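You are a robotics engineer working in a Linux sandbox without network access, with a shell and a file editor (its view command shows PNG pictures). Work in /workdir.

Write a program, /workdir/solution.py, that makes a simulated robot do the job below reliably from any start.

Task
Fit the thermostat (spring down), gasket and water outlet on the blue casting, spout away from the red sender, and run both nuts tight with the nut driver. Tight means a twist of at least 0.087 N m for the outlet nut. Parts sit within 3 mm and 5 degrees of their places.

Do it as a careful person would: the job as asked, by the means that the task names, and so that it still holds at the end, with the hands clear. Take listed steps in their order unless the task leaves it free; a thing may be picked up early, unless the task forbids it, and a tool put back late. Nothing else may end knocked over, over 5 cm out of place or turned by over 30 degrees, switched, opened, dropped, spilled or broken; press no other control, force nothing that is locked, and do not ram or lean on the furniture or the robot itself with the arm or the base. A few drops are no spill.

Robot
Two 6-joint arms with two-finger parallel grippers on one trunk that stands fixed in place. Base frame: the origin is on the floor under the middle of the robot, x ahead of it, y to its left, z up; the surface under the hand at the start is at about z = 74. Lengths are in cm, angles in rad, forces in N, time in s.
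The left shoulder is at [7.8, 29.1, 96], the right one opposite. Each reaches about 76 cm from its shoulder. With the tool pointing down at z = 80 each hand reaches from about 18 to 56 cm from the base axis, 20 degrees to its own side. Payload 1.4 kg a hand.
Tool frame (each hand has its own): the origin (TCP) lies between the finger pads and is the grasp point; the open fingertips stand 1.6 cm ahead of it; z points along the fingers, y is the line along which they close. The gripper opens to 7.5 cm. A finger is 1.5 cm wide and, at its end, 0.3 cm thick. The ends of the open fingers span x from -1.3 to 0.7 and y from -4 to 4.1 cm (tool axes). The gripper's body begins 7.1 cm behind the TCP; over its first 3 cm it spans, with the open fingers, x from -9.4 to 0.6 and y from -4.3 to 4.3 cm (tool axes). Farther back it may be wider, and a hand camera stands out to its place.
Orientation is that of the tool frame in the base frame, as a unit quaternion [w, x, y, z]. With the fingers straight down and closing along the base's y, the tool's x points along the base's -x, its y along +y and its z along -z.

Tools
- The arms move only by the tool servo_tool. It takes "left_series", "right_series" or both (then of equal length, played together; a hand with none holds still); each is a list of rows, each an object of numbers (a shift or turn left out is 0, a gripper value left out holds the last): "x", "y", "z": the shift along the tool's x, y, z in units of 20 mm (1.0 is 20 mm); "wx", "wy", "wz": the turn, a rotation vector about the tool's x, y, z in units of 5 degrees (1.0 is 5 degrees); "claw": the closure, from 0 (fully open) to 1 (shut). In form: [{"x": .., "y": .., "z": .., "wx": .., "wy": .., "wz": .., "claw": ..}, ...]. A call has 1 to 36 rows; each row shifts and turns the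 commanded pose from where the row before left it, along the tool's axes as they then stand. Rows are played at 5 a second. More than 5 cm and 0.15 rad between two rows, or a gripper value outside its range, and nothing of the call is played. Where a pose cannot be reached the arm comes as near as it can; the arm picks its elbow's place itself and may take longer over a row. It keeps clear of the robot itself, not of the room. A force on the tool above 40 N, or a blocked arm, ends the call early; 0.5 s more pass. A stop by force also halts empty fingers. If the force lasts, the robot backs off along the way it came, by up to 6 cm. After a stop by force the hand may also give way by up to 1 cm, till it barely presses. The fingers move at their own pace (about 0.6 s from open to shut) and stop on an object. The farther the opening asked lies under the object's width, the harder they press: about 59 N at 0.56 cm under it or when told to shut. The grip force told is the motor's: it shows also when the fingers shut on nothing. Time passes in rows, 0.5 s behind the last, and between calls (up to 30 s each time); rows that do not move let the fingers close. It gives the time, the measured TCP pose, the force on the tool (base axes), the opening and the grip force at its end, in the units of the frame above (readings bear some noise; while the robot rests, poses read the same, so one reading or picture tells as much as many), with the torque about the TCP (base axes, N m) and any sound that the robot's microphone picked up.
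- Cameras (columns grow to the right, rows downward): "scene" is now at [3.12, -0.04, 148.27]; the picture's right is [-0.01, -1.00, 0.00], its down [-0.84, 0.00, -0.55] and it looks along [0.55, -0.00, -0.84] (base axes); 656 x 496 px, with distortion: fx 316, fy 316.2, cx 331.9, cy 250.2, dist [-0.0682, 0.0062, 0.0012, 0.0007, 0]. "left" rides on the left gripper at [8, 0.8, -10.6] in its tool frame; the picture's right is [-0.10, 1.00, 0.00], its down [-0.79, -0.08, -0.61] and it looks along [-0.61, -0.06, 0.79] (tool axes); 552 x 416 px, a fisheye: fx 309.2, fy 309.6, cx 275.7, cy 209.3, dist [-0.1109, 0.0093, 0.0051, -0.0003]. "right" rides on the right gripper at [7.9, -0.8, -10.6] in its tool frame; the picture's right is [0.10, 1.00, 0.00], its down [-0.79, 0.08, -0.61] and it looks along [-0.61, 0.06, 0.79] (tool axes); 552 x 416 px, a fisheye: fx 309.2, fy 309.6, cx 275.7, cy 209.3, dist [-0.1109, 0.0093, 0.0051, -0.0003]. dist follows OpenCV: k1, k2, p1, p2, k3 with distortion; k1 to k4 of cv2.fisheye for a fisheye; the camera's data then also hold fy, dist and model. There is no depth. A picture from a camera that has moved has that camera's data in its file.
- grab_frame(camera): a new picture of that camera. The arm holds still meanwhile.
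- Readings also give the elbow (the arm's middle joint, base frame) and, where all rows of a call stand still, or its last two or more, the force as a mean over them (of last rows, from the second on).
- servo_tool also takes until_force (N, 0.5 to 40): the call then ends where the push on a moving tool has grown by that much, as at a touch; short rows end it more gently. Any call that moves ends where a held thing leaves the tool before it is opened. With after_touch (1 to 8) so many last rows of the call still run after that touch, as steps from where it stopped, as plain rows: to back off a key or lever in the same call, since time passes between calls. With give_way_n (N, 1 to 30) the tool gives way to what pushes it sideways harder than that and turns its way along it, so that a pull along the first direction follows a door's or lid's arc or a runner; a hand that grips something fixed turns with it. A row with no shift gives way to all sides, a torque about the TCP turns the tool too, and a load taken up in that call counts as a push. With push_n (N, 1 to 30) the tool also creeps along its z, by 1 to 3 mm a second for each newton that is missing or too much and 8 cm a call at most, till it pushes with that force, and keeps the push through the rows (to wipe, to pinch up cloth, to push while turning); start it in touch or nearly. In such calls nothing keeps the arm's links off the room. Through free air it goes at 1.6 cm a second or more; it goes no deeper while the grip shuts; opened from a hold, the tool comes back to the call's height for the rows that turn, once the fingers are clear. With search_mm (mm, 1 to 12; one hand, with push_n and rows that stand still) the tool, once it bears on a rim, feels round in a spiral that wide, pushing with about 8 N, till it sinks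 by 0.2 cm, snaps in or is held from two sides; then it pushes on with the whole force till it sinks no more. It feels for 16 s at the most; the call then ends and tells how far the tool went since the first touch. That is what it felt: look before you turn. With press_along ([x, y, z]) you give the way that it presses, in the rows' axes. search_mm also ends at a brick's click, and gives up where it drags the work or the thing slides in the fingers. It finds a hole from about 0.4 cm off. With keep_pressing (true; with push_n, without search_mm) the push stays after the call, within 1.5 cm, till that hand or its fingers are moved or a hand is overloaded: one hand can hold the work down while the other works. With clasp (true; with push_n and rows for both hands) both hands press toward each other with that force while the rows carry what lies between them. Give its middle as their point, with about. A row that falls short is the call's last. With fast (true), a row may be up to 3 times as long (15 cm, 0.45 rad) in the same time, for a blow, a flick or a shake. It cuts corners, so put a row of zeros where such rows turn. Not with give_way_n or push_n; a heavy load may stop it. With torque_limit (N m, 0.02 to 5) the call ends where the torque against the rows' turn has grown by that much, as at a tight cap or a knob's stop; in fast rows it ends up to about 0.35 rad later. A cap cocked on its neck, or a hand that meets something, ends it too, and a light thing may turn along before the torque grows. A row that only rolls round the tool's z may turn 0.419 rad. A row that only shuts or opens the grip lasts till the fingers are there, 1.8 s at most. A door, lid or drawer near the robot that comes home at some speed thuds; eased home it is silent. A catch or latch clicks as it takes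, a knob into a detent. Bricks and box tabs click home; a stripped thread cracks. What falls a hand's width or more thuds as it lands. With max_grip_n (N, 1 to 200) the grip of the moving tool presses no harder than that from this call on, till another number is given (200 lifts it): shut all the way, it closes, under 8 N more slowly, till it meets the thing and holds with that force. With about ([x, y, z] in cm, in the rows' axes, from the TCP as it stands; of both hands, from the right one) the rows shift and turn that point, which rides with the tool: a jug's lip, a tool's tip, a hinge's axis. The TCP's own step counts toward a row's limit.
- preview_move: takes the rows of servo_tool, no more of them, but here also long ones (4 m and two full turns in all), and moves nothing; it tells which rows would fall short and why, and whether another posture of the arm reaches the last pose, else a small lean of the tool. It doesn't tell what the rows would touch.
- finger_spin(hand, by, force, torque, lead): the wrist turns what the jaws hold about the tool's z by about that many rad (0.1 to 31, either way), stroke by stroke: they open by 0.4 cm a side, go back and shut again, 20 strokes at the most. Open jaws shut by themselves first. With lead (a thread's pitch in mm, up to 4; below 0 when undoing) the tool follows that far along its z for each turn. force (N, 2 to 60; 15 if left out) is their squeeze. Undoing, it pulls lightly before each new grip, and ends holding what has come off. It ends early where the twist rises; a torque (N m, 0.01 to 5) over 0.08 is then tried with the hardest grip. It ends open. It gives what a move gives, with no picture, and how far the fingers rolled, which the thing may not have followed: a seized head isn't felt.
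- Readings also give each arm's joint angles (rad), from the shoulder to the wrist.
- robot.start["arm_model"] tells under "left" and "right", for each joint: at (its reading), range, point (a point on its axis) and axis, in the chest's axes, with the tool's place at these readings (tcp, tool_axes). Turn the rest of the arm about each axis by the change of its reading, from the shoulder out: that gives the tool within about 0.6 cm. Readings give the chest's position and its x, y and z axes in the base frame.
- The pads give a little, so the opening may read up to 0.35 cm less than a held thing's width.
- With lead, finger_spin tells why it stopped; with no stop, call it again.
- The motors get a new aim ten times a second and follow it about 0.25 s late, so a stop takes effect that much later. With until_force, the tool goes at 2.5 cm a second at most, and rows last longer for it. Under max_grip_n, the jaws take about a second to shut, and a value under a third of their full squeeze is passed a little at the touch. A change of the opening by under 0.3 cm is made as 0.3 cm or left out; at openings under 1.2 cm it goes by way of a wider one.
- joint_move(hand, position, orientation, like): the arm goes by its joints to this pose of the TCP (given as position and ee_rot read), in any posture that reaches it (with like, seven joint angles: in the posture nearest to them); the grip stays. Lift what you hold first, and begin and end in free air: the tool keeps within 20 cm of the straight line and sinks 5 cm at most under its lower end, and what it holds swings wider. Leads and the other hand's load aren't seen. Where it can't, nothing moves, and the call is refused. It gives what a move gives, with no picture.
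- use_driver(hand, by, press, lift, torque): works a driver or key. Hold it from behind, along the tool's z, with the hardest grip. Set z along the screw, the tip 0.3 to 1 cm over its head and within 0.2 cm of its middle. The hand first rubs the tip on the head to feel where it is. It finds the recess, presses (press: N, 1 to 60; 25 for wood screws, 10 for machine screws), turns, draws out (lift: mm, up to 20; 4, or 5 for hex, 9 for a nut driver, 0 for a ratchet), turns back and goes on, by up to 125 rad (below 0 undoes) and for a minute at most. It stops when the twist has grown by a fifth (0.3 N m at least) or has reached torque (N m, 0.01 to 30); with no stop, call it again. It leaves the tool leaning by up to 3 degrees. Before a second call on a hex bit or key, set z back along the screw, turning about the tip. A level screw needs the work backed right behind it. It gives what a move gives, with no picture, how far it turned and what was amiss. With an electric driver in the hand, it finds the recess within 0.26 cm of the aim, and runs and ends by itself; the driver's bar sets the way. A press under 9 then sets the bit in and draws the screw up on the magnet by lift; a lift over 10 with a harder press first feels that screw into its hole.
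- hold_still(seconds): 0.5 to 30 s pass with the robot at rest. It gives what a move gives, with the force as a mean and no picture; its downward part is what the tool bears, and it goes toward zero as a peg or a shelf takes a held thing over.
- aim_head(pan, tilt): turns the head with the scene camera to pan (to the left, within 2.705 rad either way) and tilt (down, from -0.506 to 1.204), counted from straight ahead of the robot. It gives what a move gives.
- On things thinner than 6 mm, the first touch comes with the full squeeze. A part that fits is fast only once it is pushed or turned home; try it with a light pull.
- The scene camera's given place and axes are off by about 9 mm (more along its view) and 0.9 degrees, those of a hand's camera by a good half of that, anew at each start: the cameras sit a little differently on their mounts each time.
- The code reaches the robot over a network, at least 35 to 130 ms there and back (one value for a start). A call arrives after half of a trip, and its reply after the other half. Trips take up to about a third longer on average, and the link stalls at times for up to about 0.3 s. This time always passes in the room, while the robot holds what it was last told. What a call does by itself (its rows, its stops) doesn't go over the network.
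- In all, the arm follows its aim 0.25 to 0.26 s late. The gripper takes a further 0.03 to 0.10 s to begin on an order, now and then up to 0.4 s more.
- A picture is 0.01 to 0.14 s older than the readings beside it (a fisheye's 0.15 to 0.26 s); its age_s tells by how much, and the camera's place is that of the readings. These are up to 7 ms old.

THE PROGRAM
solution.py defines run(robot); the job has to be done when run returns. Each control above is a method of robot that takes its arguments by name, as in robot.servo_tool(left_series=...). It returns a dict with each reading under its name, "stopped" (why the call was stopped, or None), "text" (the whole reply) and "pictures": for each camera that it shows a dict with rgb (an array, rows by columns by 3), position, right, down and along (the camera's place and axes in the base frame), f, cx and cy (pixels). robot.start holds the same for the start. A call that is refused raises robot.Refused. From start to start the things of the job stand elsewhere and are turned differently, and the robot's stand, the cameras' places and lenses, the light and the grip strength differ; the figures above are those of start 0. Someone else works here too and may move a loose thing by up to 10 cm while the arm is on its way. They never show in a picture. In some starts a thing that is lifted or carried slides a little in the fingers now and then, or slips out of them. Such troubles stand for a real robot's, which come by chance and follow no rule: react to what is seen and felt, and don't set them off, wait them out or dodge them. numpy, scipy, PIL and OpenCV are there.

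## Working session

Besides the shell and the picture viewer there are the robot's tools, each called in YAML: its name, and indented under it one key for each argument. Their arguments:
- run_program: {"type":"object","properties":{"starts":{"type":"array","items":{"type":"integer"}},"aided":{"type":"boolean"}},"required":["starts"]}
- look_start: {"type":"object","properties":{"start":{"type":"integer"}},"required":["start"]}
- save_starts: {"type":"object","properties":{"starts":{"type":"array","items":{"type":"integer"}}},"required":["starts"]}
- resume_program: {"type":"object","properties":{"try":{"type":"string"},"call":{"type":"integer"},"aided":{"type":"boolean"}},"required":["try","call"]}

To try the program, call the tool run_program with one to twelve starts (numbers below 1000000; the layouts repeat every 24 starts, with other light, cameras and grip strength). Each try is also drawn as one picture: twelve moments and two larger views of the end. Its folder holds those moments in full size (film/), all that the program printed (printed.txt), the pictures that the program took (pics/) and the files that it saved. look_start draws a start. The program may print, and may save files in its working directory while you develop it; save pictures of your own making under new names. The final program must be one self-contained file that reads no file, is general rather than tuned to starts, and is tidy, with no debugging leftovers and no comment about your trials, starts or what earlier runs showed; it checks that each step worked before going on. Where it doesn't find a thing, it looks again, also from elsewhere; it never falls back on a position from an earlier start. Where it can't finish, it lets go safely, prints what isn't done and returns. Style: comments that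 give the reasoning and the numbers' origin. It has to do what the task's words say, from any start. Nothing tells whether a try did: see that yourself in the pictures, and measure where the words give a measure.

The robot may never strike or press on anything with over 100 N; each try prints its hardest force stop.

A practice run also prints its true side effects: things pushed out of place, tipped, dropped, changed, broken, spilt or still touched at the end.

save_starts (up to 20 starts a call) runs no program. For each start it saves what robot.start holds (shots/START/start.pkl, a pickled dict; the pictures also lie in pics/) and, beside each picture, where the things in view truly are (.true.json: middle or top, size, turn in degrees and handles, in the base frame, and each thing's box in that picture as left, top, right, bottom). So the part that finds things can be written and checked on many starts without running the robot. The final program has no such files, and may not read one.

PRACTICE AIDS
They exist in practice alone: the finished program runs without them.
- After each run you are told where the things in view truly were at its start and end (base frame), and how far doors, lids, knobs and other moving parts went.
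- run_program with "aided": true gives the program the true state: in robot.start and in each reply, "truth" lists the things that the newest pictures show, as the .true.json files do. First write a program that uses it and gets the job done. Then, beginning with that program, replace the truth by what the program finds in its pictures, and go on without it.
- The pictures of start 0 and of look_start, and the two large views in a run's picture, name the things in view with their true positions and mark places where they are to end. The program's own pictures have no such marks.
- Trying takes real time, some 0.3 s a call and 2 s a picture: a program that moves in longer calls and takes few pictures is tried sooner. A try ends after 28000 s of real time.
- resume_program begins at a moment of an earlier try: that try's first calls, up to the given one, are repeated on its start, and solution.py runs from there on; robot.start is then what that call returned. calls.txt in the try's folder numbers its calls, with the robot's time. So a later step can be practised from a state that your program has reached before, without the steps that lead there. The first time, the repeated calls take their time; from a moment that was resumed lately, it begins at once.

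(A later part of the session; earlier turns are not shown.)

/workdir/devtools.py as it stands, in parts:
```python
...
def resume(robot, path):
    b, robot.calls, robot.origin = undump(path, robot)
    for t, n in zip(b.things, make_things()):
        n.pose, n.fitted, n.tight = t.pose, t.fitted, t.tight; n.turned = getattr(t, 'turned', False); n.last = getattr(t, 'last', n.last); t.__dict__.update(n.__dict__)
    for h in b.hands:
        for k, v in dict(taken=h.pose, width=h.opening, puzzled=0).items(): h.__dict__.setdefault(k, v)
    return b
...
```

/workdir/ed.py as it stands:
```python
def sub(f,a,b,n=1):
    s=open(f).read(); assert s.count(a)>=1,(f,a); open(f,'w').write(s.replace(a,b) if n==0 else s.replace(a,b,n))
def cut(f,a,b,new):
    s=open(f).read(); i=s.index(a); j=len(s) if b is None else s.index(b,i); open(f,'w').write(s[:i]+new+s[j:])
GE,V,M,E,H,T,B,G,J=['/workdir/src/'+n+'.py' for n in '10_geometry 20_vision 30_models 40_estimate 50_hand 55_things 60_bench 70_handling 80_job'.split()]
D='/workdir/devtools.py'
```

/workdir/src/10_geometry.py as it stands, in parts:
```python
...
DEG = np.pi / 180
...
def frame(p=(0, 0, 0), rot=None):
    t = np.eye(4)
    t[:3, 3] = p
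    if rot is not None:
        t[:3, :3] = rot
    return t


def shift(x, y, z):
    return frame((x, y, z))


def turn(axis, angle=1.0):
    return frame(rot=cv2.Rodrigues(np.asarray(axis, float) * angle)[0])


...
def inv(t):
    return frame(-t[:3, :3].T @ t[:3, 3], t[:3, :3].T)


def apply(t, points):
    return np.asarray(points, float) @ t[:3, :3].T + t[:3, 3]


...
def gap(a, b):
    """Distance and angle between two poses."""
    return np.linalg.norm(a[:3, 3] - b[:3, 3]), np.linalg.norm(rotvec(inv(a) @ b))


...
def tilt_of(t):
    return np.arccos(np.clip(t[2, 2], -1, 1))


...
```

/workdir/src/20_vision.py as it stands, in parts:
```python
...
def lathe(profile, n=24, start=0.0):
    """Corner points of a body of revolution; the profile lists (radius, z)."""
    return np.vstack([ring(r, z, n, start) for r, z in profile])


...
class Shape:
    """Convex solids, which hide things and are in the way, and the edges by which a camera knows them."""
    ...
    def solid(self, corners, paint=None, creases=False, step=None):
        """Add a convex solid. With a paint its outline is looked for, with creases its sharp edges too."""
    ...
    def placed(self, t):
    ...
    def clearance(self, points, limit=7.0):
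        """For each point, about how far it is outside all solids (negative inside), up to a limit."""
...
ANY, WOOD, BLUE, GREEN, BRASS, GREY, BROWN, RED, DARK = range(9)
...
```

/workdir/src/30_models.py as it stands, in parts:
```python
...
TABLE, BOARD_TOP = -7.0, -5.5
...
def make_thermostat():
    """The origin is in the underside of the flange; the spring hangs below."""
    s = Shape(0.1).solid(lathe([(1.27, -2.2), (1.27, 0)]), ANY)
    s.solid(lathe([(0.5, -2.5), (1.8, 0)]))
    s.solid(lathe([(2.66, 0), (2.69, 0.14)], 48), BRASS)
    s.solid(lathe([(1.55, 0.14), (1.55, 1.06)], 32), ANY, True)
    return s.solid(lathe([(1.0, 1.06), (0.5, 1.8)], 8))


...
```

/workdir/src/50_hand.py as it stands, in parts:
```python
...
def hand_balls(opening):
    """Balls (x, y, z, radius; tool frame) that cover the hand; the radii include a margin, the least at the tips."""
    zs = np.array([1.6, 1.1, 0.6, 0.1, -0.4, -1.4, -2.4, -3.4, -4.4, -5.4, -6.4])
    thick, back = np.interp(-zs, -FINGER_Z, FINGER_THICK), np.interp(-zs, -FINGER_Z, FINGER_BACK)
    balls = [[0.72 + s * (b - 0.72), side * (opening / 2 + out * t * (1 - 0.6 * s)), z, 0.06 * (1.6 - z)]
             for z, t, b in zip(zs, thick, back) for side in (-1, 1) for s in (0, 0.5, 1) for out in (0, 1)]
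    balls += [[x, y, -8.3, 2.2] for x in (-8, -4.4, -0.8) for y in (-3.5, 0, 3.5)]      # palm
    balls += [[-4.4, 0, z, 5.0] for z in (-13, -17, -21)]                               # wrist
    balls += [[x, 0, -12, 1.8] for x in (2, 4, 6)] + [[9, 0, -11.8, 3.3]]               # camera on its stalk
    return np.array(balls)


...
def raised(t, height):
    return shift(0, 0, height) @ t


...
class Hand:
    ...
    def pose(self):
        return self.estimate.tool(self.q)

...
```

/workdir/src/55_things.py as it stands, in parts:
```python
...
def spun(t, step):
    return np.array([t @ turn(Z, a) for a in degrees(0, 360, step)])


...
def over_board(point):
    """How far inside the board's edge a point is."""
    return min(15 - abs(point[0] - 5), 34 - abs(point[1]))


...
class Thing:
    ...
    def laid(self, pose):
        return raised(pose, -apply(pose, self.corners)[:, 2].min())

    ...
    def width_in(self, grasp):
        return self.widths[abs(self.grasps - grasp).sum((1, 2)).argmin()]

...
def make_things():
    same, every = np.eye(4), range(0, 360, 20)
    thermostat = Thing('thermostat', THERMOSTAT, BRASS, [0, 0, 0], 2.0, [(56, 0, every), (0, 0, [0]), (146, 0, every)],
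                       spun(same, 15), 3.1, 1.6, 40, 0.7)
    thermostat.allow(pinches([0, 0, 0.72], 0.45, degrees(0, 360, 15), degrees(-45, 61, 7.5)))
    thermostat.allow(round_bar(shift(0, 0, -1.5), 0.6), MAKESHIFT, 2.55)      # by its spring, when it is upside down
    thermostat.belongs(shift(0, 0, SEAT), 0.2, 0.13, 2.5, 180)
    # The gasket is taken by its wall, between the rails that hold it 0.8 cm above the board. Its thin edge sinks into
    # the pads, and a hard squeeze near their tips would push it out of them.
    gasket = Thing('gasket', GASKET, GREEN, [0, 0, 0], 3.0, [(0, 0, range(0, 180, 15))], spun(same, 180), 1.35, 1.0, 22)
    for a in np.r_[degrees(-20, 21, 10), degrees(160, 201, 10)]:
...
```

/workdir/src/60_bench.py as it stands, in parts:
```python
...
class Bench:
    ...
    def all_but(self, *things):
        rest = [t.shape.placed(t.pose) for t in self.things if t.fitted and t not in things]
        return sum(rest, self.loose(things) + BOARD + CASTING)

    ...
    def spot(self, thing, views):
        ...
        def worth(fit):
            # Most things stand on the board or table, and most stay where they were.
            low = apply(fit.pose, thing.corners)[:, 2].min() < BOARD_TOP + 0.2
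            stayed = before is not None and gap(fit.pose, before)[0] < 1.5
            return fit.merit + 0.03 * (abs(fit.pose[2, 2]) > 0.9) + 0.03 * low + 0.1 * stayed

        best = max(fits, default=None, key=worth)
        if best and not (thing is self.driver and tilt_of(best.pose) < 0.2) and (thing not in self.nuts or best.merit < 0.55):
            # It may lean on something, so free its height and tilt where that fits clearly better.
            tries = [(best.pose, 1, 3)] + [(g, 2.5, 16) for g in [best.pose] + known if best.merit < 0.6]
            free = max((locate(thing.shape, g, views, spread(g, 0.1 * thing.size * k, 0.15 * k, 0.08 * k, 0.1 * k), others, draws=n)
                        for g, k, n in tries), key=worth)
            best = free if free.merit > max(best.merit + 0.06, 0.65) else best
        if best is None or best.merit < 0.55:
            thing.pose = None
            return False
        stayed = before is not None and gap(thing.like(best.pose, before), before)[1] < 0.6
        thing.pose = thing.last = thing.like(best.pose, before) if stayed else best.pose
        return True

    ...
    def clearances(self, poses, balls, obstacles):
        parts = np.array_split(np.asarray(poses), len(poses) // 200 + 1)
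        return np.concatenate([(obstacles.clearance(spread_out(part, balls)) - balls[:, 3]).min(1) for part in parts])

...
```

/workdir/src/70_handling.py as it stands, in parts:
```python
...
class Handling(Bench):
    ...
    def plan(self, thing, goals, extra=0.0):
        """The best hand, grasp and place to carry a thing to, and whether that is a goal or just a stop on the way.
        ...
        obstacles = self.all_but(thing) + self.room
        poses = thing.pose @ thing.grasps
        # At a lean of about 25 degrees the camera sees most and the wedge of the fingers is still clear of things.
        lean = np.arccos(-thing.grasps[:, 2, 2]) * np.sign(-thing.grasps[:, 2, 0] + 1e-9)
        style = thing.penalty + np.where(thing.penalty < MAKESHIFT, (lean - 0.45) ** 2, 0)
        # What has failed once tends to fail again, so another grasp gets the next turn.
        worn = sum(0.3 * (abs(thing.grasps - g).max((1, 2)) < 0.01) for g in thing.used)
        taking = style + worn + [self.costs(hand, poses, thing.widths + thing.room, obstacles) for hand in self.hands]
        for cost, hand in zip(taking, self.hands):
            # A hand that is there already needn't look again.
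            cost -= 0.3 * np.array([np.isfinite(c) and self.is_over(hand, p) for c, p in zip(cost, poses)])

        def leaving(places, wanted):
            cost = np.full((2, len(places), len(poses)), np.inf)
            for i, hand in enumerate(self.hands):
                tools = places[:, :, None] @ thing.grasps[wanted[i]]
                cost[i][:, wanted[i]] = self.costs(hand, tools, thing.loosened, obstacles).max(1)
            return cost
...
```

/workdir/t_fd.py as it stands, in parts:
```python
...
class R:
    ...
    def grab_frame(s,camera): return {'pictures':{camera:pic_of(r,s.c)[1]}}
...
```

```bash
cd /workdir && grep -v "TEXT\|look jump" runs/061_start109/log.txt | head -90 | cut -c1-220; ls runs/061_start109 | head -80; cat dev.py; cat mont.py; cat t_th.py
```

```text
[17]  plan thermostat left pen 0.0 lean 30 q [-23.  14.  51. -97.   2.   3.] -> [-23.  52.  -4. -35. -24.  28.] goal
[20]  spot thermostat [-14.17  20.51  -4.45] y1 t0.0  true [-14.6  21.9  -5.1] y-129 t0
[20]  plan thermostat left pen 0.0 lean 30 q [-12.   9.  58. -97.  -9. -16.] -> [-22.  51.  -0. -39. -31.  15.] goal
[22]  spot thermostat [-14.74  21.87  -4.44] y0 t0.1  true [-14.6  21.9  -5.2] y-129 t0
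[22]  plan thermostat left pen 0.0 lean 22 q [-12.  11.  53. -88.  -2.  -4.] -> [-56.  63. -20. -15.  19. -52.] goal
[30]  closed thermostat left open 2.97 w 3.1 F [-1.4 -0.3  0.1] off [-0.08  0.03 -0.04]
[32]   held [-14.82  21.91   0.  ] y1 t1.0 m 0.91 0.91 dg [-0.08  0.04  0.02] F [-0.3 -0.5 -3.7]  true [-14.7  21.9  -0.8] y-129 t0
[32]  pick thermostat True 2.97
[34]   held [-16.34   5.66  -1.93] y-100 t54.8 m 0.93 0.93 dg [ 0.01 -0.01 -0.02] F [-3.5  5.1  0.3]  true [-16.2   6.2  -2.4] y114 t54
[36]   held [-16.24   5.93  -3.77] y-100 t55.3 m 0.93 0.93 dg [ 0.01 -0.   -0.  ] F [ 0.1 -2.7  0.3]  true [-16.1   6.5  -4.3] y114 t55
[43]  spot thermostat [-16.14   5.96  -4.72] y-105 t56.0  true [-15.9   6.5  -5.1] y119 t56
UPSET thermostat [-16.     6.    -4.72] y-100 t56.0
== up call 44
[44]  FIND thermostat
[46]  spot thermostat [-16.08   5.94  -4.72] y-105 t55.9  true [-15.9   6.5  -5.1] y119 t56
[48]  spot thermostat [-16.09   5.93  -4.72] y-105 t55.7  true [-15.9   6.5  -5.1] y119 t56
[48]  plan thermostat left pen 0.0 lean 34 q [-15.  39.  33. -73. -35.  89.] -> [ -41.   23.   52. -120.   -5.    6.] goal
[50]  spot thermostat [-16.13   5.97  -4.72] y-105 t55.9  true [-15.9   6.5  -5.1] y119 t56
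[50]  plan thermostat left pen 0.0 lean 34 q [-14.  38.  34. -73. -35.  88.] -> [ -41.   23.   53. -120.   -5.    6.] goal
[53]  pick thermostat False 4.2
[53]  plan thermostat left pen 0.0 lean 34 q [-14.  38.  34. -73. -35.  88.] -> [ -41.   22.   53. -120.   -5.    6.] goal
[55]  spot thermostat [-19.86   5.76  -4.71] y-121 t55.9  true [-19.4   6.2  -5.1] y-153 t56
[55]  plan thermostat left pen 0.0 lean 34 q [-20.  47.  16. -48. -31.  58.] -> [ -45.   22.   52. -119.   -1.   -6.] goal
[57]  spot thermostat [-19.87   5.71  -4.71] y-121 t55.6  true [-19.4   6.2  -5.1] y-153 t56
[57]  plan thermostat left pen 0.0 lean 34 q [-20.  47.  16. -48. -31.  58.] -> [ -45.   22.   52. -119.   -1.   -6.] goal
[60]  pick thermostat False 4.14
[60]  plan thermostat left pen 0.0 lean 34 q [-20.  47.  16. -48. -31.  58.] -> [ -45.   22.   52. -119.   -1.   -6.] goal
[62]  spot thermostat [-20.94   5.16  -4.69] y-117 t55.5  true [-20.5   5.7  -5.1] y-135 t56
[62]  plan thermostat left pen 0.0 lean 37 q [-20.  48.  17. -45. -31.  72.] -> [ -45.   22.   52. -119.   -1.   -6.] goal
[70]  closed thermostat left open 2.51 w 2.55 F [ 2.2 -0.1 -0.9] off [ 0.06 -0.03 -0.01]
[72]   held [-21.91   4.9   -0.2 ] y-113 t55.6 m 0.91 0.92 dg [-0.16 -0.03  0.23] F [ 0.7  0.2 -3. ]  true [-21.6   5.4  -0.8] y-132 t56
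[72]  pick thermostat True 2.51
[74]   held [-16.57   1.95  -2.14] y139 t132.2 m 0.87 0.87 dg [-0.01  0.01  0.01] F [-0.2 -0.2  1.9]  true [-16.1   1.5  -1.7] y143 t132
[76]   held [-16.35   1.86  -3.95] y138 t132.2 m 0.88 0.87 dg [-0.01  0.    0.  ] F [-2.2  1.7  2.6]  true [-15.9   1.4  -3.5] y143 t132
[83]  spot thermostat [-17.13   2.42  -5.86] y8 t1.4  true [-16.9   2.4  -5.2] y150 t180
UPSET thermostat [-16.     2.    -4.92] y138 t132.5
== up call 84
== 0 fitting the thermostat call 84 t=177 real 215
[84]  FIND thermostat
[86]  spot thermostat [-17.21   2.55  -5.48] y-47 t139.8  true [-16.9   2.4  -5.2] y150 t180
[88]  spot thermostat [-16.95   2.33  -5.79] y-173 t179.7  true [-16.9   2.4  -5.2] y150 t180
[88]  plan thermostat right pen 3.0 lean 45 q [  31.   45.   26.  -86.   42. -113.] -> [  30.   41.   45. -137.   42.  -24.] STOP [-15.19   0.81  -4.33] y45 t86.0
[91]  spot thermostat [-17.01   2.42  -5.74] y145 t179.8  true [-16.9   2.4  -5.2] y150 t180
[91]  plan thermostat right pen 3.0 lean 45 q [ 31.  52.  10. -64.  45. -94.] -> [  36.   35.   46. -131.   28.  -16.] STOP [-15.19   0.81  -4.33] y45 t86.0
[95]  closed thermostat right open 0.07 w 2.55 F [ 2.7 -0.2  9.7] off [0.7  0.67 1.1 ]
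[97]  pick thermostat False 4.14
[97]  plan thermostat right pen 3.0 lean 45 q [ 31.  53.   9. -63.  45. -93.] -> [  36.   35.   46. -131.   28.  -16.] STOP [-15.19   0.81  -4.33] y45 t86.0
[99]  spot thermostat [-16.49   3.69  -5.48] y-148 t149.6  true [-16.4   3.9  -5.2] y-162 t180
[99]  plan thermostat left pen 3.0 lean 24 q [-34.  57. -16. -18.  -4.  77.] -> [-56.  47.  -1. -43.  23.   2.] STOP [-16.     2.    -5.23] y105 t146.0
[102]  spot thermostat [-16.63   3.49  -5.58] y-159 t133.0  true [-16.4   3.9  -5.2] y-162 t180
[102]  plan thermostat left pen 3.0 lean 39 q [-25.  59.  -8. -24. -29.  79.] -> [ -19.   53.   53. -166.  -56.   46.] STOP [-15.19   1.19  -4.39] y13 t79.0
[104]  spot thermostat [-16.34   3.68  -5.53] y-84 t147.5  true [-16.4   3.9  -5.2] y-162 t180
  FAIL the thermostat can't be reached as it lies
[107]  FIND thermostat
[109]  spot thermostat [-16.72   4.16  -5.43] y-39 t139.2  true [-16.4   3.9  -5.2] y-162 t180
[111]  spot thermostat [-16.7    4.17  -5.43] y-44 t139.2  true [-16.4   3.9  -5.2] y-162 t180
[111]  plan thermostat left pen 3.0 lean 19 q [-43.  57. -17. -22.  -0.  -2.] -> [ -37.   24.   60. -133.  -18.  -16.] STOP [-15.7    1.49  -4.48] y-60 t71.0
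[113]  spot thermostat [-16.48   4.01  -5.87] y-108 t169.0  true [-16.4   3.9  -5.2] y-162 t180
[113]  plan thermostat left pen 3.0 lean 35 q [-57.  64. -22. -17.  22. -32.] -> [ -35.   40.   70. -169.  -32.  -71.] STOP [-16.3    0.9   -4.33] y-105 t86.0
[115]  spot thermostat [-16.53   3.89  -5.6 ] y-9 t179.4  true [-16.4   3.9  -5.2] y-162 t180
[115]  plan thermostat right pen 3.0 lean 45 q [  32.   52.   10.  -68.   45. -100.] -> [  45.   32.   44. -125.   10.  -10.] STOP [-15.19   2.81  -4.33] y45 t86.0
[118]  spot thermostat [-16.49   3.95  -5.6 ] y-6 t179.5  true [-16.4   3.9  -5.2] y-162 t180
[118]  plan thermostat right pen 3.0 lean 45 q [  32.   52.   10.  -69.   46. -101.] -> [  46.   32.   44. -125.   11.  -10.] STOP [-15.19   2.81  -4.33] y45 t86.0
[125] STOPPED stopped in row 2 (right hand): the force on the tool passed its limit at 41 N (the readings are from after the stop); the commanded pose is now the measured one
stopped in row 2 (right hand): the force on the tool passed its limit at 41 N (the readings are from after the stop); the commanded pose is now the measured one
  FAIL the right arm was stopped: stopped in row 2 (right hand): the force on the tool passed its limit at 41 N (the readings are from after the stop); the commanded pose is now the measured one
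[129]  plan thermostat right pen 3.0 lean 45 q [  33.   52.   11.  -70.   45. -102.] -> [  46.   32.   44. -125.   11.  -10.] STOP [-15.19   2.81  -4.33] y45 t86.0
[131]  spot thermostat [-16.49   3.95  -5.62] y-48 t179.4  true [-16.4   3.9  -5.2] y-162 t180
[131]  plan thermostat right pen 3.0 lean 46 q [  32.   51.   12.  -71.   46. -102.] -> [  46.   32.   44. -125.   11.  -10.] STOP [-15.19   2.81  -4.33] y45 t86.0
[135]  closed thermostat right open 0.0 w 2.55 F [-1.7 -2.5 12.2] off [0.64 0.47 1.  ]
[137]  pick thermostat False 4.14
[137]  plan thermostat right pen 3.0 lean 46 q [  32.   51.   12.  -72.   45. -103.] -> [  46.   32.   44. -125.   11.  -10.] STOP [-15.19   2.81  -4.33] y45 t86.0
[139]  spot thermostat [-16.34   5.24  -5.26] y-111 t145.7  true [-16.4   5.6  -5.2] y-167 t180
  FAIL the thermostat can't be reached as it lies
[142]  FIND thermostat
[145]  spot thermostat [-16.59   5.78  -5.53] y-54 t141.7  true [-16.4   5.6  -5.2] y-167 t180
[147]  spot thermostat [-16.55   5.7   -5.78] y-47 t141.6  true [-16.4   5.6  -5.2] y-167 t180
[147]  plan thermostat left pen 3.0 lean 22 q [-40.  58. -17. -21.  -2.  -3.] -> [ -37.   24.   60. -133.  -18.  -16.] STOP [-15.7    1.49  -4.48] y-60 t71.0
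[149]  spot thermostat [-16.55   5.89  -5.49] y-69 t150.5  true [-16.4   5.6  -5.2] y-167 t180
[149]  plan thermostat left pen 3.0 lean 17 q [-39.  53. -11. -27.  -4.  -9.] -> [ -44.   22.   61. -134.   -1.   -1.] STOP [-15.19   1.19  -4.33] y-45 t86.0
[152]  pick thermostat False 4.2
[152]  plan thermostat left pen 3.0 lean 17 q [-39.  53. -11. -27.  -4.  -9.] -> [ -44.   22.   61. -134.   -1.   -1.] STOP [-15.19   1.19  -4.33] y-45 t86.0
[154]  spot thermostat None  true [-16.4   5.6  -5.2] y-167 t180
[154]  FIND thermostat
[156]  spot thermostat [-16.67   5.94  -4.7 ] y-1 t7.9  true [-16.4   5.6  -5.2] y-167 t180
[158]  spot thermostat [-16.51   5.67  -5.61] y-7 t0.9  true [-16.4   5.6  -5.2] y-167 t180
[158]  plan thermostat left pen 0.0 lean 29 q [-41.  20.  47. -98.   2.   3.] -> [-34.  41.  -4. -69.   1.   2.] goal
[160]  spot thermostat [-16.59   5.72  -5.77] y-8 t2.3  true [-16.4   5.6  -5.2] y-167 t180
[160]  plan thermostat left pen 0.0 lean 28 q [-40.  21.  45. -95.   1.   2.] -> [-33.  41.  -4. -69.   1.   3.] goal
[166]  closed thermostat left open 2.44 w 3.1 F [ 1.2 -0.4  3.5] off [ 0.07 -0.17  0.08]
calls.txt
ck_0.pkl
ck_end.pkl
ck_up.pkl
film
film.png
log.txt
o_020_spot_thermostat.png
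o_022_spot_thermostat.png
o_032_held_thermostat.png
o_034_held_thermostat.png
o_036_held_thermostat.png
o_043_spot_thermostat.png
o_046_spot_thermostat.png
o_050_spot_thermostat.png
o_055_spot_thermostat.png
o_057_spot_thermostat.png
o_062_spot_thermostat.png
o_072_held_thermostat.png
o_074_held_thermostat.png
o_076_held_thermostat.png
o_083_spot_thermostat.png
o_086_spot_thermostat.png
o_091_spot_thermostat.png
o_099_spot_thermostat.png
o_102_spot_thermostat.png
o_104_spot_thermostat.png
o_109_spot_thermostat.png
o_113_spot_thermostat.png
o_115_spot_thermostat.png
o_118_spot_thermostat.png
o_131_spot_thermostat.png
o_139_spot_thermostat.png
o_145_spot_thermostat.png
o_149_spot_thermostat.png
o_156_spot_thermostat.png
o_160_spot_thermostat.png
o_170_spot_thermostat.png
o_182_spot_thermostat.png
o_192_spot_thermostat.png
o_194_spot_thermostat.png
o_206_spot_thermostat.png
o_208_spot_thermostat.png
o_213_spot_thermostat.png
o_224_spot_thermostat.png
o_236_spot_thermostat.png
o_248_spot_thermostat.png
o_260_spot_thermostat.png
o_272_spot_thermostat.png
o_284_spot_thermostat.png
o_299_spot_thermostat.png
o_306_held_thermostat.png
o_308_held_thermostat.png
o_310_held_thermostat.png
o_314_held_thermostat.png
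o_319_held_thermostat.png
o_329_spot_thermostat.png
o_333_spot_thermostat.png
o_345_spot_thermostat.png
o_357_spot_thermostat.png
o_369_spot_thermostat.png
o_378_spot_thermostat.png
o_390_spot_thermostat.png
o_400_spot_thermostat.png
o_415_spot_thermostat.png
o_425_spot_thermostat.png
o_437_spot_thermostat.png
o_448_spot_thermostat.png
o_458_spot_thermostat.png
o_470_spot_thermostat.png
o_482_spot_thermostat.png
o_485_spot_thermostat.png
pics
printed.txt
solution.py
import glob,pickle,sys,time,json,os
for f in sorted(glob.glob('/workdir/src/[0-8]*.py')): exec(compile(open(f).read(),f,'exec'))
from mont import mont
np.set_printoptions(precision=3,suppress=True,linewidth=170)
def rd(r,h):
    q=r[h+'_ee_rot']; return frame(r[h+'_position'],Rotation.from_quat([q[1],q[2],q[3],q[0]]).as_matrix())
def paint_on(v,items,sc=2,crop=None,gam=0.8,flip=True,others=None):
    im=(255*(v.rgb[...,::-1]/255.)**gam).astype(np.uint8)
    im=cv2.resize(im,None,fx=sc,fy=sc,interpolation=cv2.INTER_CUBIC)
    for shape,t in items:
        e=v.edges_of(shape,t,others)
        if not len(e): continue
        uv,n=v.normals(e,t); o,s=v.steps(uv,n,e[:,16],2); ok=(s*np.exp(-.5*(o/.7)**2)).max(1)>0.3
        for u,k in zip(uv,ok): cv2.circle(im,tuple(int(a) for a in ((u+.5)*sc-.5)*8),int(8*max(.6,sc/4)),(0,255,0) if k else (0,0,255),-1,cv2.LINE_AA,3)
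    if crop is not None:
        c,r=crop; c=(np.array(c)*sc).astype(int); r=int(r*sc); im=cv2.copyMakeBorder(im,r,r,r,r,0); c=np.clip(c,0,np.array(im.shape[1::-1])-2*r); im=im[c[1]:c[1]+2*r,c[0]:c[0]+2*r]
    return im[::-1,::-1].copy() if flip and v.fisheye else im
exec(compile(open('/workdir/devtools.py').read(),'devtools','exec'))
def true_poses(truth,origin):
    out=[]
    for t in truth:
        c=np.array(t['centre'])-origin; yaw=(t['yaw']+90)*DEG; n=t['name']
        if 'wax' in n: out.append(('thermostat',frame(c+[0,0,.7]),t['tilt']))
        elif n=='water outlet': out.append(('outlet',frame(c-[0,0,3.7])@turn(Z,yaw)@shift(-1.15,0,0),t['tilt']))
        elif n=='outlet nut': out.append(('nut',frame(c)@turn(Z,yaw),t['tilt']))
        elif 'gasket' in n: out.append(('gasket',frame(c-[0,0,.1])@turn(Z,yaw),t['tilt']))
        elif 'driver' in n: out.append(('nut driver',frame(c-[0,0,4.9])@turn(Z,yaw),t['tilt']))
    return out
def surveys(pat='runs/023_*'):
    for d in sorted(glob.glob(pat),key=lambda s:int(s.split('start')[1])):
        if os.path.exists(d+'/survey.pkl'):
            b,vs,tr,o=undump(d+'/survey.pkl')
            for v in vs: v.rgb=v.rgb.astype(np.float32)
            th={}
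            for t in tr:
                for k in t: th[k['name'],tuple(k['centre'])]=k
            yield d.split('start')[1],b,vs,true_poses(th.values(),o)
def pic_of(run,call):
    calls=[int(l.split()[0]) for l in open(run+'/calls.txt') if 'grab_frame' in l]
    files=[f for f in sorted(glob.glob(run+'/pics/*.png'),key=lambda s:int(os.path.basename(s).split('_')[0])) if '/000_' not in f]
    f=files[calls.index(call)]; d=json.load(open(f[:-3]+'json')); d['rgb']=cv2.imread(f)[...,::-1].copy()
    return f.split('_')[-1][:-4],d
class Fake:
    calls=0
    def __init__(s,run): s.run=run
    def grab_frame(s,camera):
        side,d=pic_of(s.run,s.calls); assert side==camera; return {'pictures':{side:d}}
def relook(job,run,call,opening=None):
    fake=Fake(run); fake.calls=call; side,_=pic_of(run,call); h=job.hands[side=='right']; h.robot=fake
    if opening is not None: h.opening=opening
    return h,job.look(h)
import cv2,numpy as np,sys
def mont(files,out,cols,scale=1.0,crop=None,labels=None):
    ims=[]
    for i,f in enumerate(files):
        im=cv2.imread(f) if isinstance(f,str) else f
        if crop: im=im[crop[1]:crop[3],crop[0]:crop[2]]
        im=cv2.resize(im,None,fx=scale,fy=scale,interpolation=cv2.INTER_CUBIC if scale>1 else cv2.INTER_AREA)
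        l=labels[i] if labels else (f.split('/')[-1][:-4] if isinstance(f,str) else str(i))
        cv2.putText(im,str(l),(3,14),cv2.FONT_HERSHEY_SIMPLEX,0.5,(0,0,0),3);cv2.putText(im,str(l),(3,14),cv2.FONT_HERSHEY_SIMPLEX,0.5,(255,255,255),1)
        ims.append(im)
    H=max(i.shape[0] for i in ims);W=max(i.shape[1] for i in ims)
    rows=(len(ims)+cols-1)//cols
    M=np.zeros((rows*H,cols*W,3),np.uint8)
    for i,im in enumerate(ims): M[i//cols*H:i//cols*H+im.shape[0],i%cols*W:i%cols*W+im.shape[1]]=im
    cv2.imwrite(out,M)
if __name__=='__main__':
    mont(sys.argv[4:],sys.argv[1],int(sys.argv[2]),float(sys.argv[3]))
from dev import *
job=resume(type('R',(),{})(),'runs/053_start109/ck_0.pkl')
d=job.thermostat; rng=np.random.default_rng(1)
print(len(d.grasps),(d.widths<3).sum())
obst=job.all_but(d)+job.room
way = turn(Y, 146 * DEG)
poses = np.array([d.laid(turn(Z, a) @ turn(ax, t * DEG) @ way) for a in degrees(0, 360, 20) for t in (0,15,30) for ax in ring(1, 0, 6 if t else 1)])
P=d.pose; pen=d.penalty.copy(); d.penalty[:]=0
for up in (1,2.5,4):
    d.pose=P
    try: h,g,p,fin=job.plan(d,raised(job.free_place(d),up)@poses[:,None]); print(up,fin,ps(p))
    except Failed: print(up,'no')
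d.penalty[:]=pen
n=0
while n<14:
    c=rng.normal(size=2)*[8,10]
    R=d.laid(turn(Z,rng.uniform(0,6.3))@turn(Y,146*DEG)@turn(Z,rng.uniform(0,6.3)))
    if abs(over_board(c))<3: continue
    T=shift(*c,BOARD_TOP if over_board(c)>0 else TABLE)@R
    if obst.clearance(apply(raised(T,.1),d.corners)).min()<0: continue
    n+=1; d.pose=T; out=[]; t0=time.time()
    for k in range(5):
        try: h,g,p,fin=job.plan(d,spun(d.goal,15)[:,None])
        except Failed: out.append('FAIL'); break
        out.append('%s w%.1f lean%.0f>%.0f t%.0f'%(h.side[0],d.width_in(g),np.arccos(-(d.pose@g)[2,2])/DEG,np.arccos(-(p@g)[2,2])/DEG,tilt_of(p)/DEG))
        if fin: out.append('OK'); break
        az=np.arctan2(p[1,2],p[0,2])
        d.pose=p if tilt_of(p)>2.3 else frame([*p[:2,3],TABLE])@d.laid(turn(Z,az)@turn(Y,56*DEG))
    print(c.round(),'az %.0f'%(np.arctan2(T[1,2],T[0,2])/DEG),' | '.join(out),'%.0fs'%(time.time()-t0),flush=True)
```

```bash
cd /workdir && R=runs/061_start109 && python mont.py m.png 4 0.6 $R/o_083_spot_thermostat.png $R/o_086_spot_thermostat.png $R/o_091_spot_thermostat.png $R/o_099_spot_thermostat.png $R/o_115_spot_thermostat.png $R/o_158_spot_thermostat.png $R/o_074_held_thermostat.png $R/o_043_spot_thermostat.png
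```

```text
[ WARN:0@0.081] global loadsave.cpp:275 findDecoder imread_('runs/061_start109/o_158_spot_thermostat.png'): can't open/read file: check file path/integrity
Traceback (most recent call last):
  File "/workdir/mont.py", line 17, in <module>
    mont(sys.argv[4:],sys.argv[1],int(sys.argv[2]),float(sys.argv[3]))
    ~~~~^^^^^^^^^^^^^^^^^^^^^^^^^^^^^^^^^^^^^^^^^^^^^^^^^^^^^^^^^^^^^^
  File "/workdir/mont.py", line 7, in mont
    im=cv2.resize(im,None,fx=scale,fy=scale,interpolation=cv2.INTER_CUBIC if scale>1 else cv2.INTER_AREA)
cv2.error: OpenCV(4.12.0) /io/opencv/modules/imgproc/src/resize.cpp:4208: error: (-215:Assertion failed) !ssize.empty() in function 'resize'
```

View /workdir/m.png

```text
The path /workdir/m.png does not exist. Please provide a valid path.
```

```bash
cd /workdir && R=runs/061_start109 && python mont.py m.png 4 0.6 $R/o_083_spot_thermostat.png $R/o_086_spot_thermostat.png $R/o_091_spot_thermostat.png $R/o_099_spot_thermostat.png $R/o_115_spot_thermostat.png $R/o_160_spot_thermostat.png $R/o_074_held_thermostat.png $R/o_043_spot_thermostat.png
```

```text
(no output)
```

View /workdir/m.png

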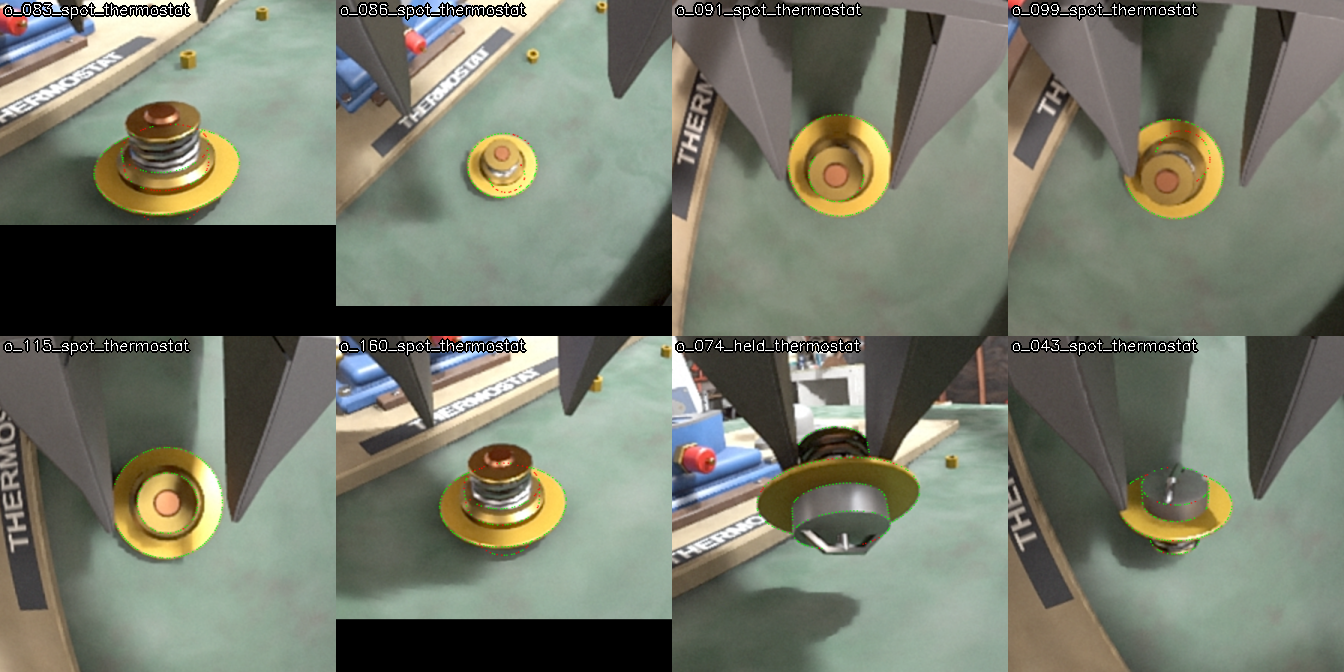

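```bash
cd /workdir && R=runs/061_start109 && sed -n 86,100p $R/calls.txt | cut -c1-200; python - <<'E'
from dev import *
R='runs/061_start109'
calls=[int(l.split()[0]) for l in open(R+'/calls.txt') if 'grab_frame' in l]
print(calls[:50]); print(sorted(os.listdir(R+'/pics'))[:20])
E
```

```text
86 181.1 s grab_frame
87 183.7 s servo_tool
88 183.8 s grab_frame
89 192.0 s servo_tool
90 197.6 s servo_tool
91 197.8 s grab_frame
92 203.0 s servo_tool
93 203.1 s grab_frame
94 205.1 s servo_tool
95 208.2 s servo_tool
96 210.2 s servo_tool
97 213.1 s servo_tool
98 217.1 s servo_tool
99 217.2 s grab_frame
100 225.8 s servo_tool
[4, 6, 8, 10, 13, 15, 17, 20, 22, 24, 32, 34, 36, 43, 46, 48, 50, 52, 55, 57, 59, 62, 64, 72, 74, 76, 83, 86, 88, 91, 93, 99, 102, 104, 109, 111, 113, 115, 118, 120, 131, 133, 139, 145, 147, 149, 151, 154, 156, 158]
['024_right.json', '024_right.png', '028_left.json', '028_left.png', '031_left.json', '031_left.png', '033_left.json', '033_left.png', '043_left.json', '043_left.png', '046_left.json', '046_left.png', '048_left.json', '048_left.png', '057_left.json', '057_left.png', '061_left.json', '061_left.png', '064_left.json', '064_left.png']
```

```bash
cd /workdir && cat > t_u.py <<'E'
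from dev import *
job=resume(type('R',(),{})(),'runs/061_start109/ck_up.pkl')
d=job.thermostat
d.pose=shift(-17.01,2.42,-5.74)@turn(Y,np.pi)
h,g,p,fin=job.plan(d,spun(d.goal,15)[:,None])
T=d.pose@g
print(h.side,T.round(2))
b=hand_balls(4.15)
for z in (0,.5,1,1.5,2,3):
    P=apply(raised(T,z),b[:,:3]); c=d.shape.placed(d.pose).clearance(P)-b[:,3]
    print(z,c.min().round(2),P[c.argmin()]-d.pose[:3,3],'low',(P[:,2]-b[:,3]).min().round(2), b[(P[:,2]-b[:,3]).argmin()])
E
python t_u.py; ls runs/061_start109/pics | wc -l; ls runs/061_start109/film
```

```text
left [[ -0.75  -0.5   -0.43 -16.3 ]
 [ -0.43   0.87  -0.25   2.83]
 [  0.5   -0.    -0.87  -3.56]
 [  0.     0.     0.     1.  ]]
0 0.42 [-0.45  2.13  0.42] low -5.32 [-0.75  2.08  1.6   0.  ]
0.5 0.75 [-1.12  1.75  2.52] low -4.82 [-0.75  2.08  1.6   0.  ]
1 0.8 [-1.01  1.82  1.79] low -4.32 [-0.75  2.08  1.6   0.  ]
1.5 0.8 [-1.01  1.82  2.29] low -3.82 [-0.75  2.08  1.6   0.  ]
2 0.8 [-1.01  1.82  2.79] low -3.32 [-0.75  2.08  1.6   0.  ]
3 1.28 [ 1.62 -1.46  3.42] low -2.32 [-0.75  2.08  1.6   0.  ]
216
00_38s.png
01_65s.png
02_97s.png
03_135s.png
04_177s.png
05_231s.png
06_297s.png
07_377s.png
08_467s.png
09_610s.png
10_757s.png
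11_890s.png
```

```bash
cd /workdir && cat > solution.py <<'E'
def run(robot):
    r = robot.grab_frame(camera='scene')
    print({k: v for k, v in r.items() if k.startswith('right')})
    robot.grab_frame(camera='right')
E
```

```text
(no output)
```

resume_program:
  try: "061_start109"
  call: 94
  aided: true

```text
start 109: the program ran to its end; ended at 205 s after 2 calls; force stops 0; side effects: th board is still touched; picture: runs/062_start109/film.png
truly, at the start (base frame, cm): brass wax thermostat middle [37.0, 17.2, 75.8], turned 142.0 degrees; outlet gasket middle [56.0, 24.0, 76.4], turned -90.0 degrees; water outlet middle [56.4, -18.0, 79.2], turned -90.0 degrees; outlet nut middle [35.7, -16.5, 74.4], turned -121.0 degrees; outlet nut middle [37.5, -6.1, 74.4], turned -31.0 degrees; stubby nut driver middle [46.0, -27.0, 80.4], turned -90.0 degrees; water jacket casting middle [48.7, 3.0, 79.0], turned -90.0 degrees; thermostat parts board middle [54.5, 2.0, 76.2], turned -90.0 degrees
truly, at the end (base frame, cm): brass wax thermostat middle [33.0, 4.7, 75.8], turned 67.0 degrees; outlet gasket middle [56.0, 24.0, 76.4], turned -90.0 degrees; water outlet middle [56.4, -18.0, 79.2], turned -90.0 degrees; outlet nut middle [35.7, -16.5, 74.4], turned -121.0 degrees; outlet nut middle [37.5, -6.1, 74.4], turned -31.0 degrees; water jacket casting middle [48.7, 3.0, 79.0], turned -90.0 degrees; thermostat parts board middle [54.5, 2.0, 76.2], turned -90.0 degrees
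{}
```

```bash
cd /workdir && cat src/*.py > solution.py; ls runs/062_start109/film runs/062_start109/pics | tail -20
```

```text
runs/062_start109/film:
00_38s.png
01_52s.png
02_65s.png
03_81s.png
04_97s.png
05_112s.png
06_119s.png
07_135s.png
08_156s.png
09_177s.png
10_203s.png
11_205s.png

runs/062_start109/pics:
122_scene.json
122_scene.png
123_right.json
123_right.png
```

View /workdir/runs/062_start109/film.png

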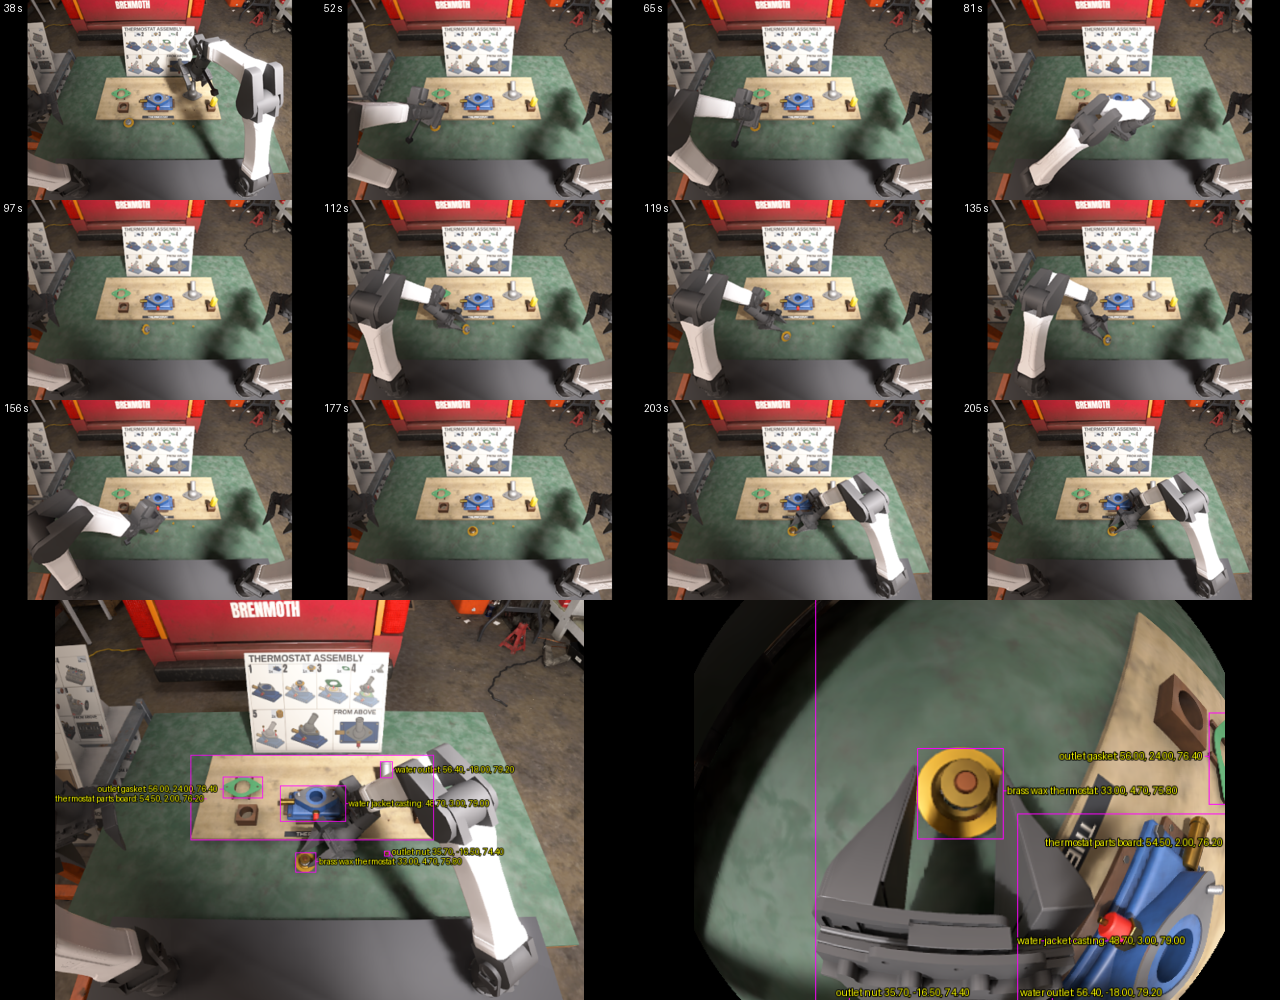

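```bash
cd /workdir && cp -r src src_061 && cat > e1.py <<'E'
from ed import *
sub(M,'''    s = Shape(0.1).solid(lathe([(1.27, -2.2), (1.27, 0)]), ANY)
''','''    s = Shape(0.1).solid(lathe([(1.27, -2.2), (1.27, 0)]), ANY, True)
''')
sub(M,'''    s.solid(lathe([(1.55, 0.14), (1.55, 1.06)], 32), ANY, True)
    return s.solid(lathe([(1.0, 1.06), (0.5, 1.8)], 8))
''','''    return s.solid(lathe([(1.55, 0.14), (1.55, 1.06)], 32), ANY, True)
''')
sub(T,"(0, 0, [0]), (146, 0, every)]","(0, 0, [0]), (180, 0, [0])]")
sub(H,"for x in (-8, -4.4, -0.8) for y in (-3.5, 0, 3.5)]      # palm","for x in (-8.6, -4.4, -0.8) for y in (-3.5, 0, 3.5)]    # palm")
sub(B,'''            # Most things stand on the board or table, and most stay where they were.
            low = apply(fit.pose, thing.corners)[:, 2].min() < BOARD_TOP + 0.2
            stayed = before is not None and gap(fit.pose, before)[0] < 1.5
            return fit.merit + 0.03 * (abs(fit.pose[2, 2]) > 0.9) + 0.03 * low + 0.1 * stayed
''','''            # Most things stand on the board or table, none inside them, and most stay where they were.
            lowest = min(apply(fit.pose, thing.corners), key=lambda p: p[2])
            sunk = lowest[2] < (BOARD_TOP if over_board(lowest) > 0.5 else TABLE) - 0.6
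            stayed = before is not None and gap(fit.pose, before)[0] < 1.5
            return fit.merit + 0.03 * (abs(fit.pose[2, 2]) > 0.9) + 0.03 * (lowest[2] < BOARD_TOP + 0.2) + 0.1 * stayed - 0.3 * sunk
''')
sub(B,"best = free if free.merit > max(best.merit + 0.06, 0.65) else best","best = free if free.merit > max(best.merit + 0.06, 0.65) and worth(free) > worth(best) - 0.1 else best")
sub(G,'''        for cost, hand in zip(taking, self.hands):
            # A hand''','''        # On their way down the fingers must also pass the thing itself, whose rim may overhang.
        for i in np.flatnonzero(np.isfinite(taking).any(0)):
            way = [raised(poses[i], height) for height in np.arange(0.4, 4, 0.4)]
            if self.clearances(inv(thing.pose) @ way, hand_balls(thing.widths[i] + thing.room), thing.shape).min() < 0:
                taking[:, i] = np.inf
        for cost, hand in zip(taking, self.hands):
            # A hand''')
E
python e1.py && cat > t_u2.py <<'E'
from dev import *
R='runs/061_start109'
job=resume(type('R',(),{})(),R+'/ck_up.pkl')
print(sorted(os.listdir(R+'/pics'),key=lambda s:int(s.split('_')[0]))[::2])
E
python t_u2.py; grep -c grab_frame runs/061_start109/calls.txt
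```

```text
['024_right.png', '028_left.png', '031_left.json', '033_left.png', '043_left.json', '046_left.json', '048_left.png', '057_left.json', '061_left.json', '064_left.png', '067_left.png', '069_left.png', '073_left.json', '075_left.png', '078_left.json', '081_left.json', '084_left.json', '093_left.json', '096_left.json', '098_left.png', '106_left.png', '110_left.png', '112_left.json', '116_right.png', '119_right.png', '126_right.json', '130_left.json', '132_left.json', '138_left.json', '140_left.png', '143_left.png', '145_left.png', '149_right.json', '151_right.png', '163_right.png', '165_right.png', '172_right.png', '179_left.png', '181_left.png', '183_left.json', '186_left.json', '189_left.json', '191_left.png', '193_left.png', '195_left.png', '198_left.json', '206_left.json', '208_left.json', '219_left.json', '221_left.png', '230_left.json', '232_left.json', '234_left.json', '245_left.json', '247_left.png', '252_left.json', '254_left.png', '264_left.json', '266_left.png', '276_left.json', '279_left.png', '289_left.json', '291_left.png', '302_left.png', '304_left.png', '314_left.png', '317_left.json', '327_left.png', '329_left.json', '343_left.json', '345_left.json', '350_left.png', '352_left.json', '354_left.png', '359_left.json', '364_left.png', '368_left.json', '370_left.png', '374_left.json', '376_left.png', '379_left.png', '381_left.png', '391_left.json', '393_left.json', '404_left.json', '406_left.png', '416_left.json', '418_left.png', '425_left.png', '427_left.json', '438_left.json', '440_left.png', '448_left.png', '450_left.json', '464_left.json', '466_left.json', '474_left.png', '476_left.json', '487_left.png', '489_left.json', '498_left.json', '500_left.json', '508_left.png', '510_left.png', '521_left.png', '523_left.json', '533_left.png', '536_right.png']
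114
```

```bash
cd /workdir && cat > t_th.py <<'E'
from dev import *
job=resume(type('R',(),{})(),'runs/053_start109/ck_0.pkl')
d=job.thermostat; rng=np.random.default_rng(1)
print(len(d.grasps),(d.widths<3).sum())
obst=job.all_but(d)+job.room
for tilt in (180,56):
  n=0
  while n<12:
    c=rng.normal(size=2)*[8,10]+[-5,0]
    R=d.laid(turn(Z,rng.uniform(0,6.3))@turn(Y,tilt*DEG)@turn(Z,rng.uniform(0,6.3)))
    if abs(over_board(c))<3: continue
    T=shift(*c,BOARD_TOP if over_board(c)>0 else TABLE)@R
    if obst.clearance(apply(raised(T,.1),d.corners)).min()<0: continue
    n+=1; d.pose=T; out=[]; t0=time.time()
    for k in range(5):
        try: h,g,p,fin=job.plan(d,spun(d.goal,15)[:,None])
        except Failed: out.append('FAIL'); break
        out.append('%s w%.1f lean%.0f>%.0f t%.0f'%(h.side[0],d.width_in(g),np.arccos(-(d.pose@g)[2,2])/DEG,np.arccos(-(p@g)[2,2])/DEG,tilt_of(p)/DEG))
        if fin: out.append('OK'); break
        az=np.arctan2(p[1,2],p[0,2])
        d.pose=p if tilt_of(p)>2.3 else frame([*p[:2,3],TABLE])@d.laid(turn(Z,az)@turn(Y,56*DEG))
    print(tilt,c.round(),'az %.0f'%(np.arctan2(T[1,2],T[0,2])/DEG),' | '.join(out),'%.0fs'%(time.time()-t0),flush=True)
E
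python t_th.py
```

```text
600 240
180 [-27. -19.] az -165 r w2.5 lean45>56 t86 | l w3.1 lean53>23 t0 | OK 1s
180 [-15.  -7.] az 94 r w2.5 lean45>56 t86 | l w3.1 lean39>30 t0 | OK 1s
180 [-18.   3.] az 174 l w2.5 lean30>30 t180 | l w2.5 lean45>51 t86 | r w3.1 lean39>30 t0 | OK 2s
180 [ 9. -1.] az 26 FAIL 1s
180 [ 15. -10.] az 73 FAIL 1s
180 [-14.  15.] az 48 l w2.5 lean45>56 t86 | l w3.1 lean11>45 t0 | OK 1s
180 [ -3. -12.] az 145 r w2.5 lean30>30 t180 | r w2.5 lean45>56 t86 | l w3.1 lean48>23 t0 | OK 2s
180 [-14.   2.] az -8 l w2.5 lean30>30 t180 | l w2.5 lean45>63 t86 | l w3.1 lean33>30 t0 | OK 2s
180 [ -4. -16.] az -85 FAIL 1s
180 [-18.  11.] az 140 l w2.5 lean45>63 t86 | r w3.1 lean39>30 t0 | OK 1s
180 [-14.  18.] az -96 l w2.5 lean30>30 t180 | l w2.5 lean45>49 t86 | r w3.1 lean39>30 t0 | OK 2s
180 [ 10. -10.] az -81 FAIL 1s
56 [-14.  -4.] az -16 r w3.1 lean26>38 t0 | OK 0s
56 [ -1. -11.] az -14 r w3.1 lean25>60 t0 | OK 0s
56 [ -3. -14.] az 130 r w3.1 lean44>30 t0 | OK 0s
56 [-14.   1.] az 95 l w3.1 lean54>23 t0 | OK 0s
56 [-18.  18.] az -125 l w3.1 lean26>30 t0 | OK 0s
56 [-7. -9.] az 22 r w3.1 lean5>60 t0 | OK 0s
56 [-13.   0.] az 122 r w3.1 lean38>30 t0 | OK 0s
56 [-19.   6.] az -69 l w3.1 lean28>30 t0 | OK 0s
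56 [ 9. -3.] az -152 r w3.1 lean41>23 t0 | OK 0s
56 [ 3. 11.] az 46 l w3.1 lean32>45 t0 | OK 0s
56 [-16.   6.] az -134 l w3.1 lean26>30 t0 | OK 0s
56 [ -0. -13.] az -79 r w3.1 lean37>30 t0 | OK 0s
```

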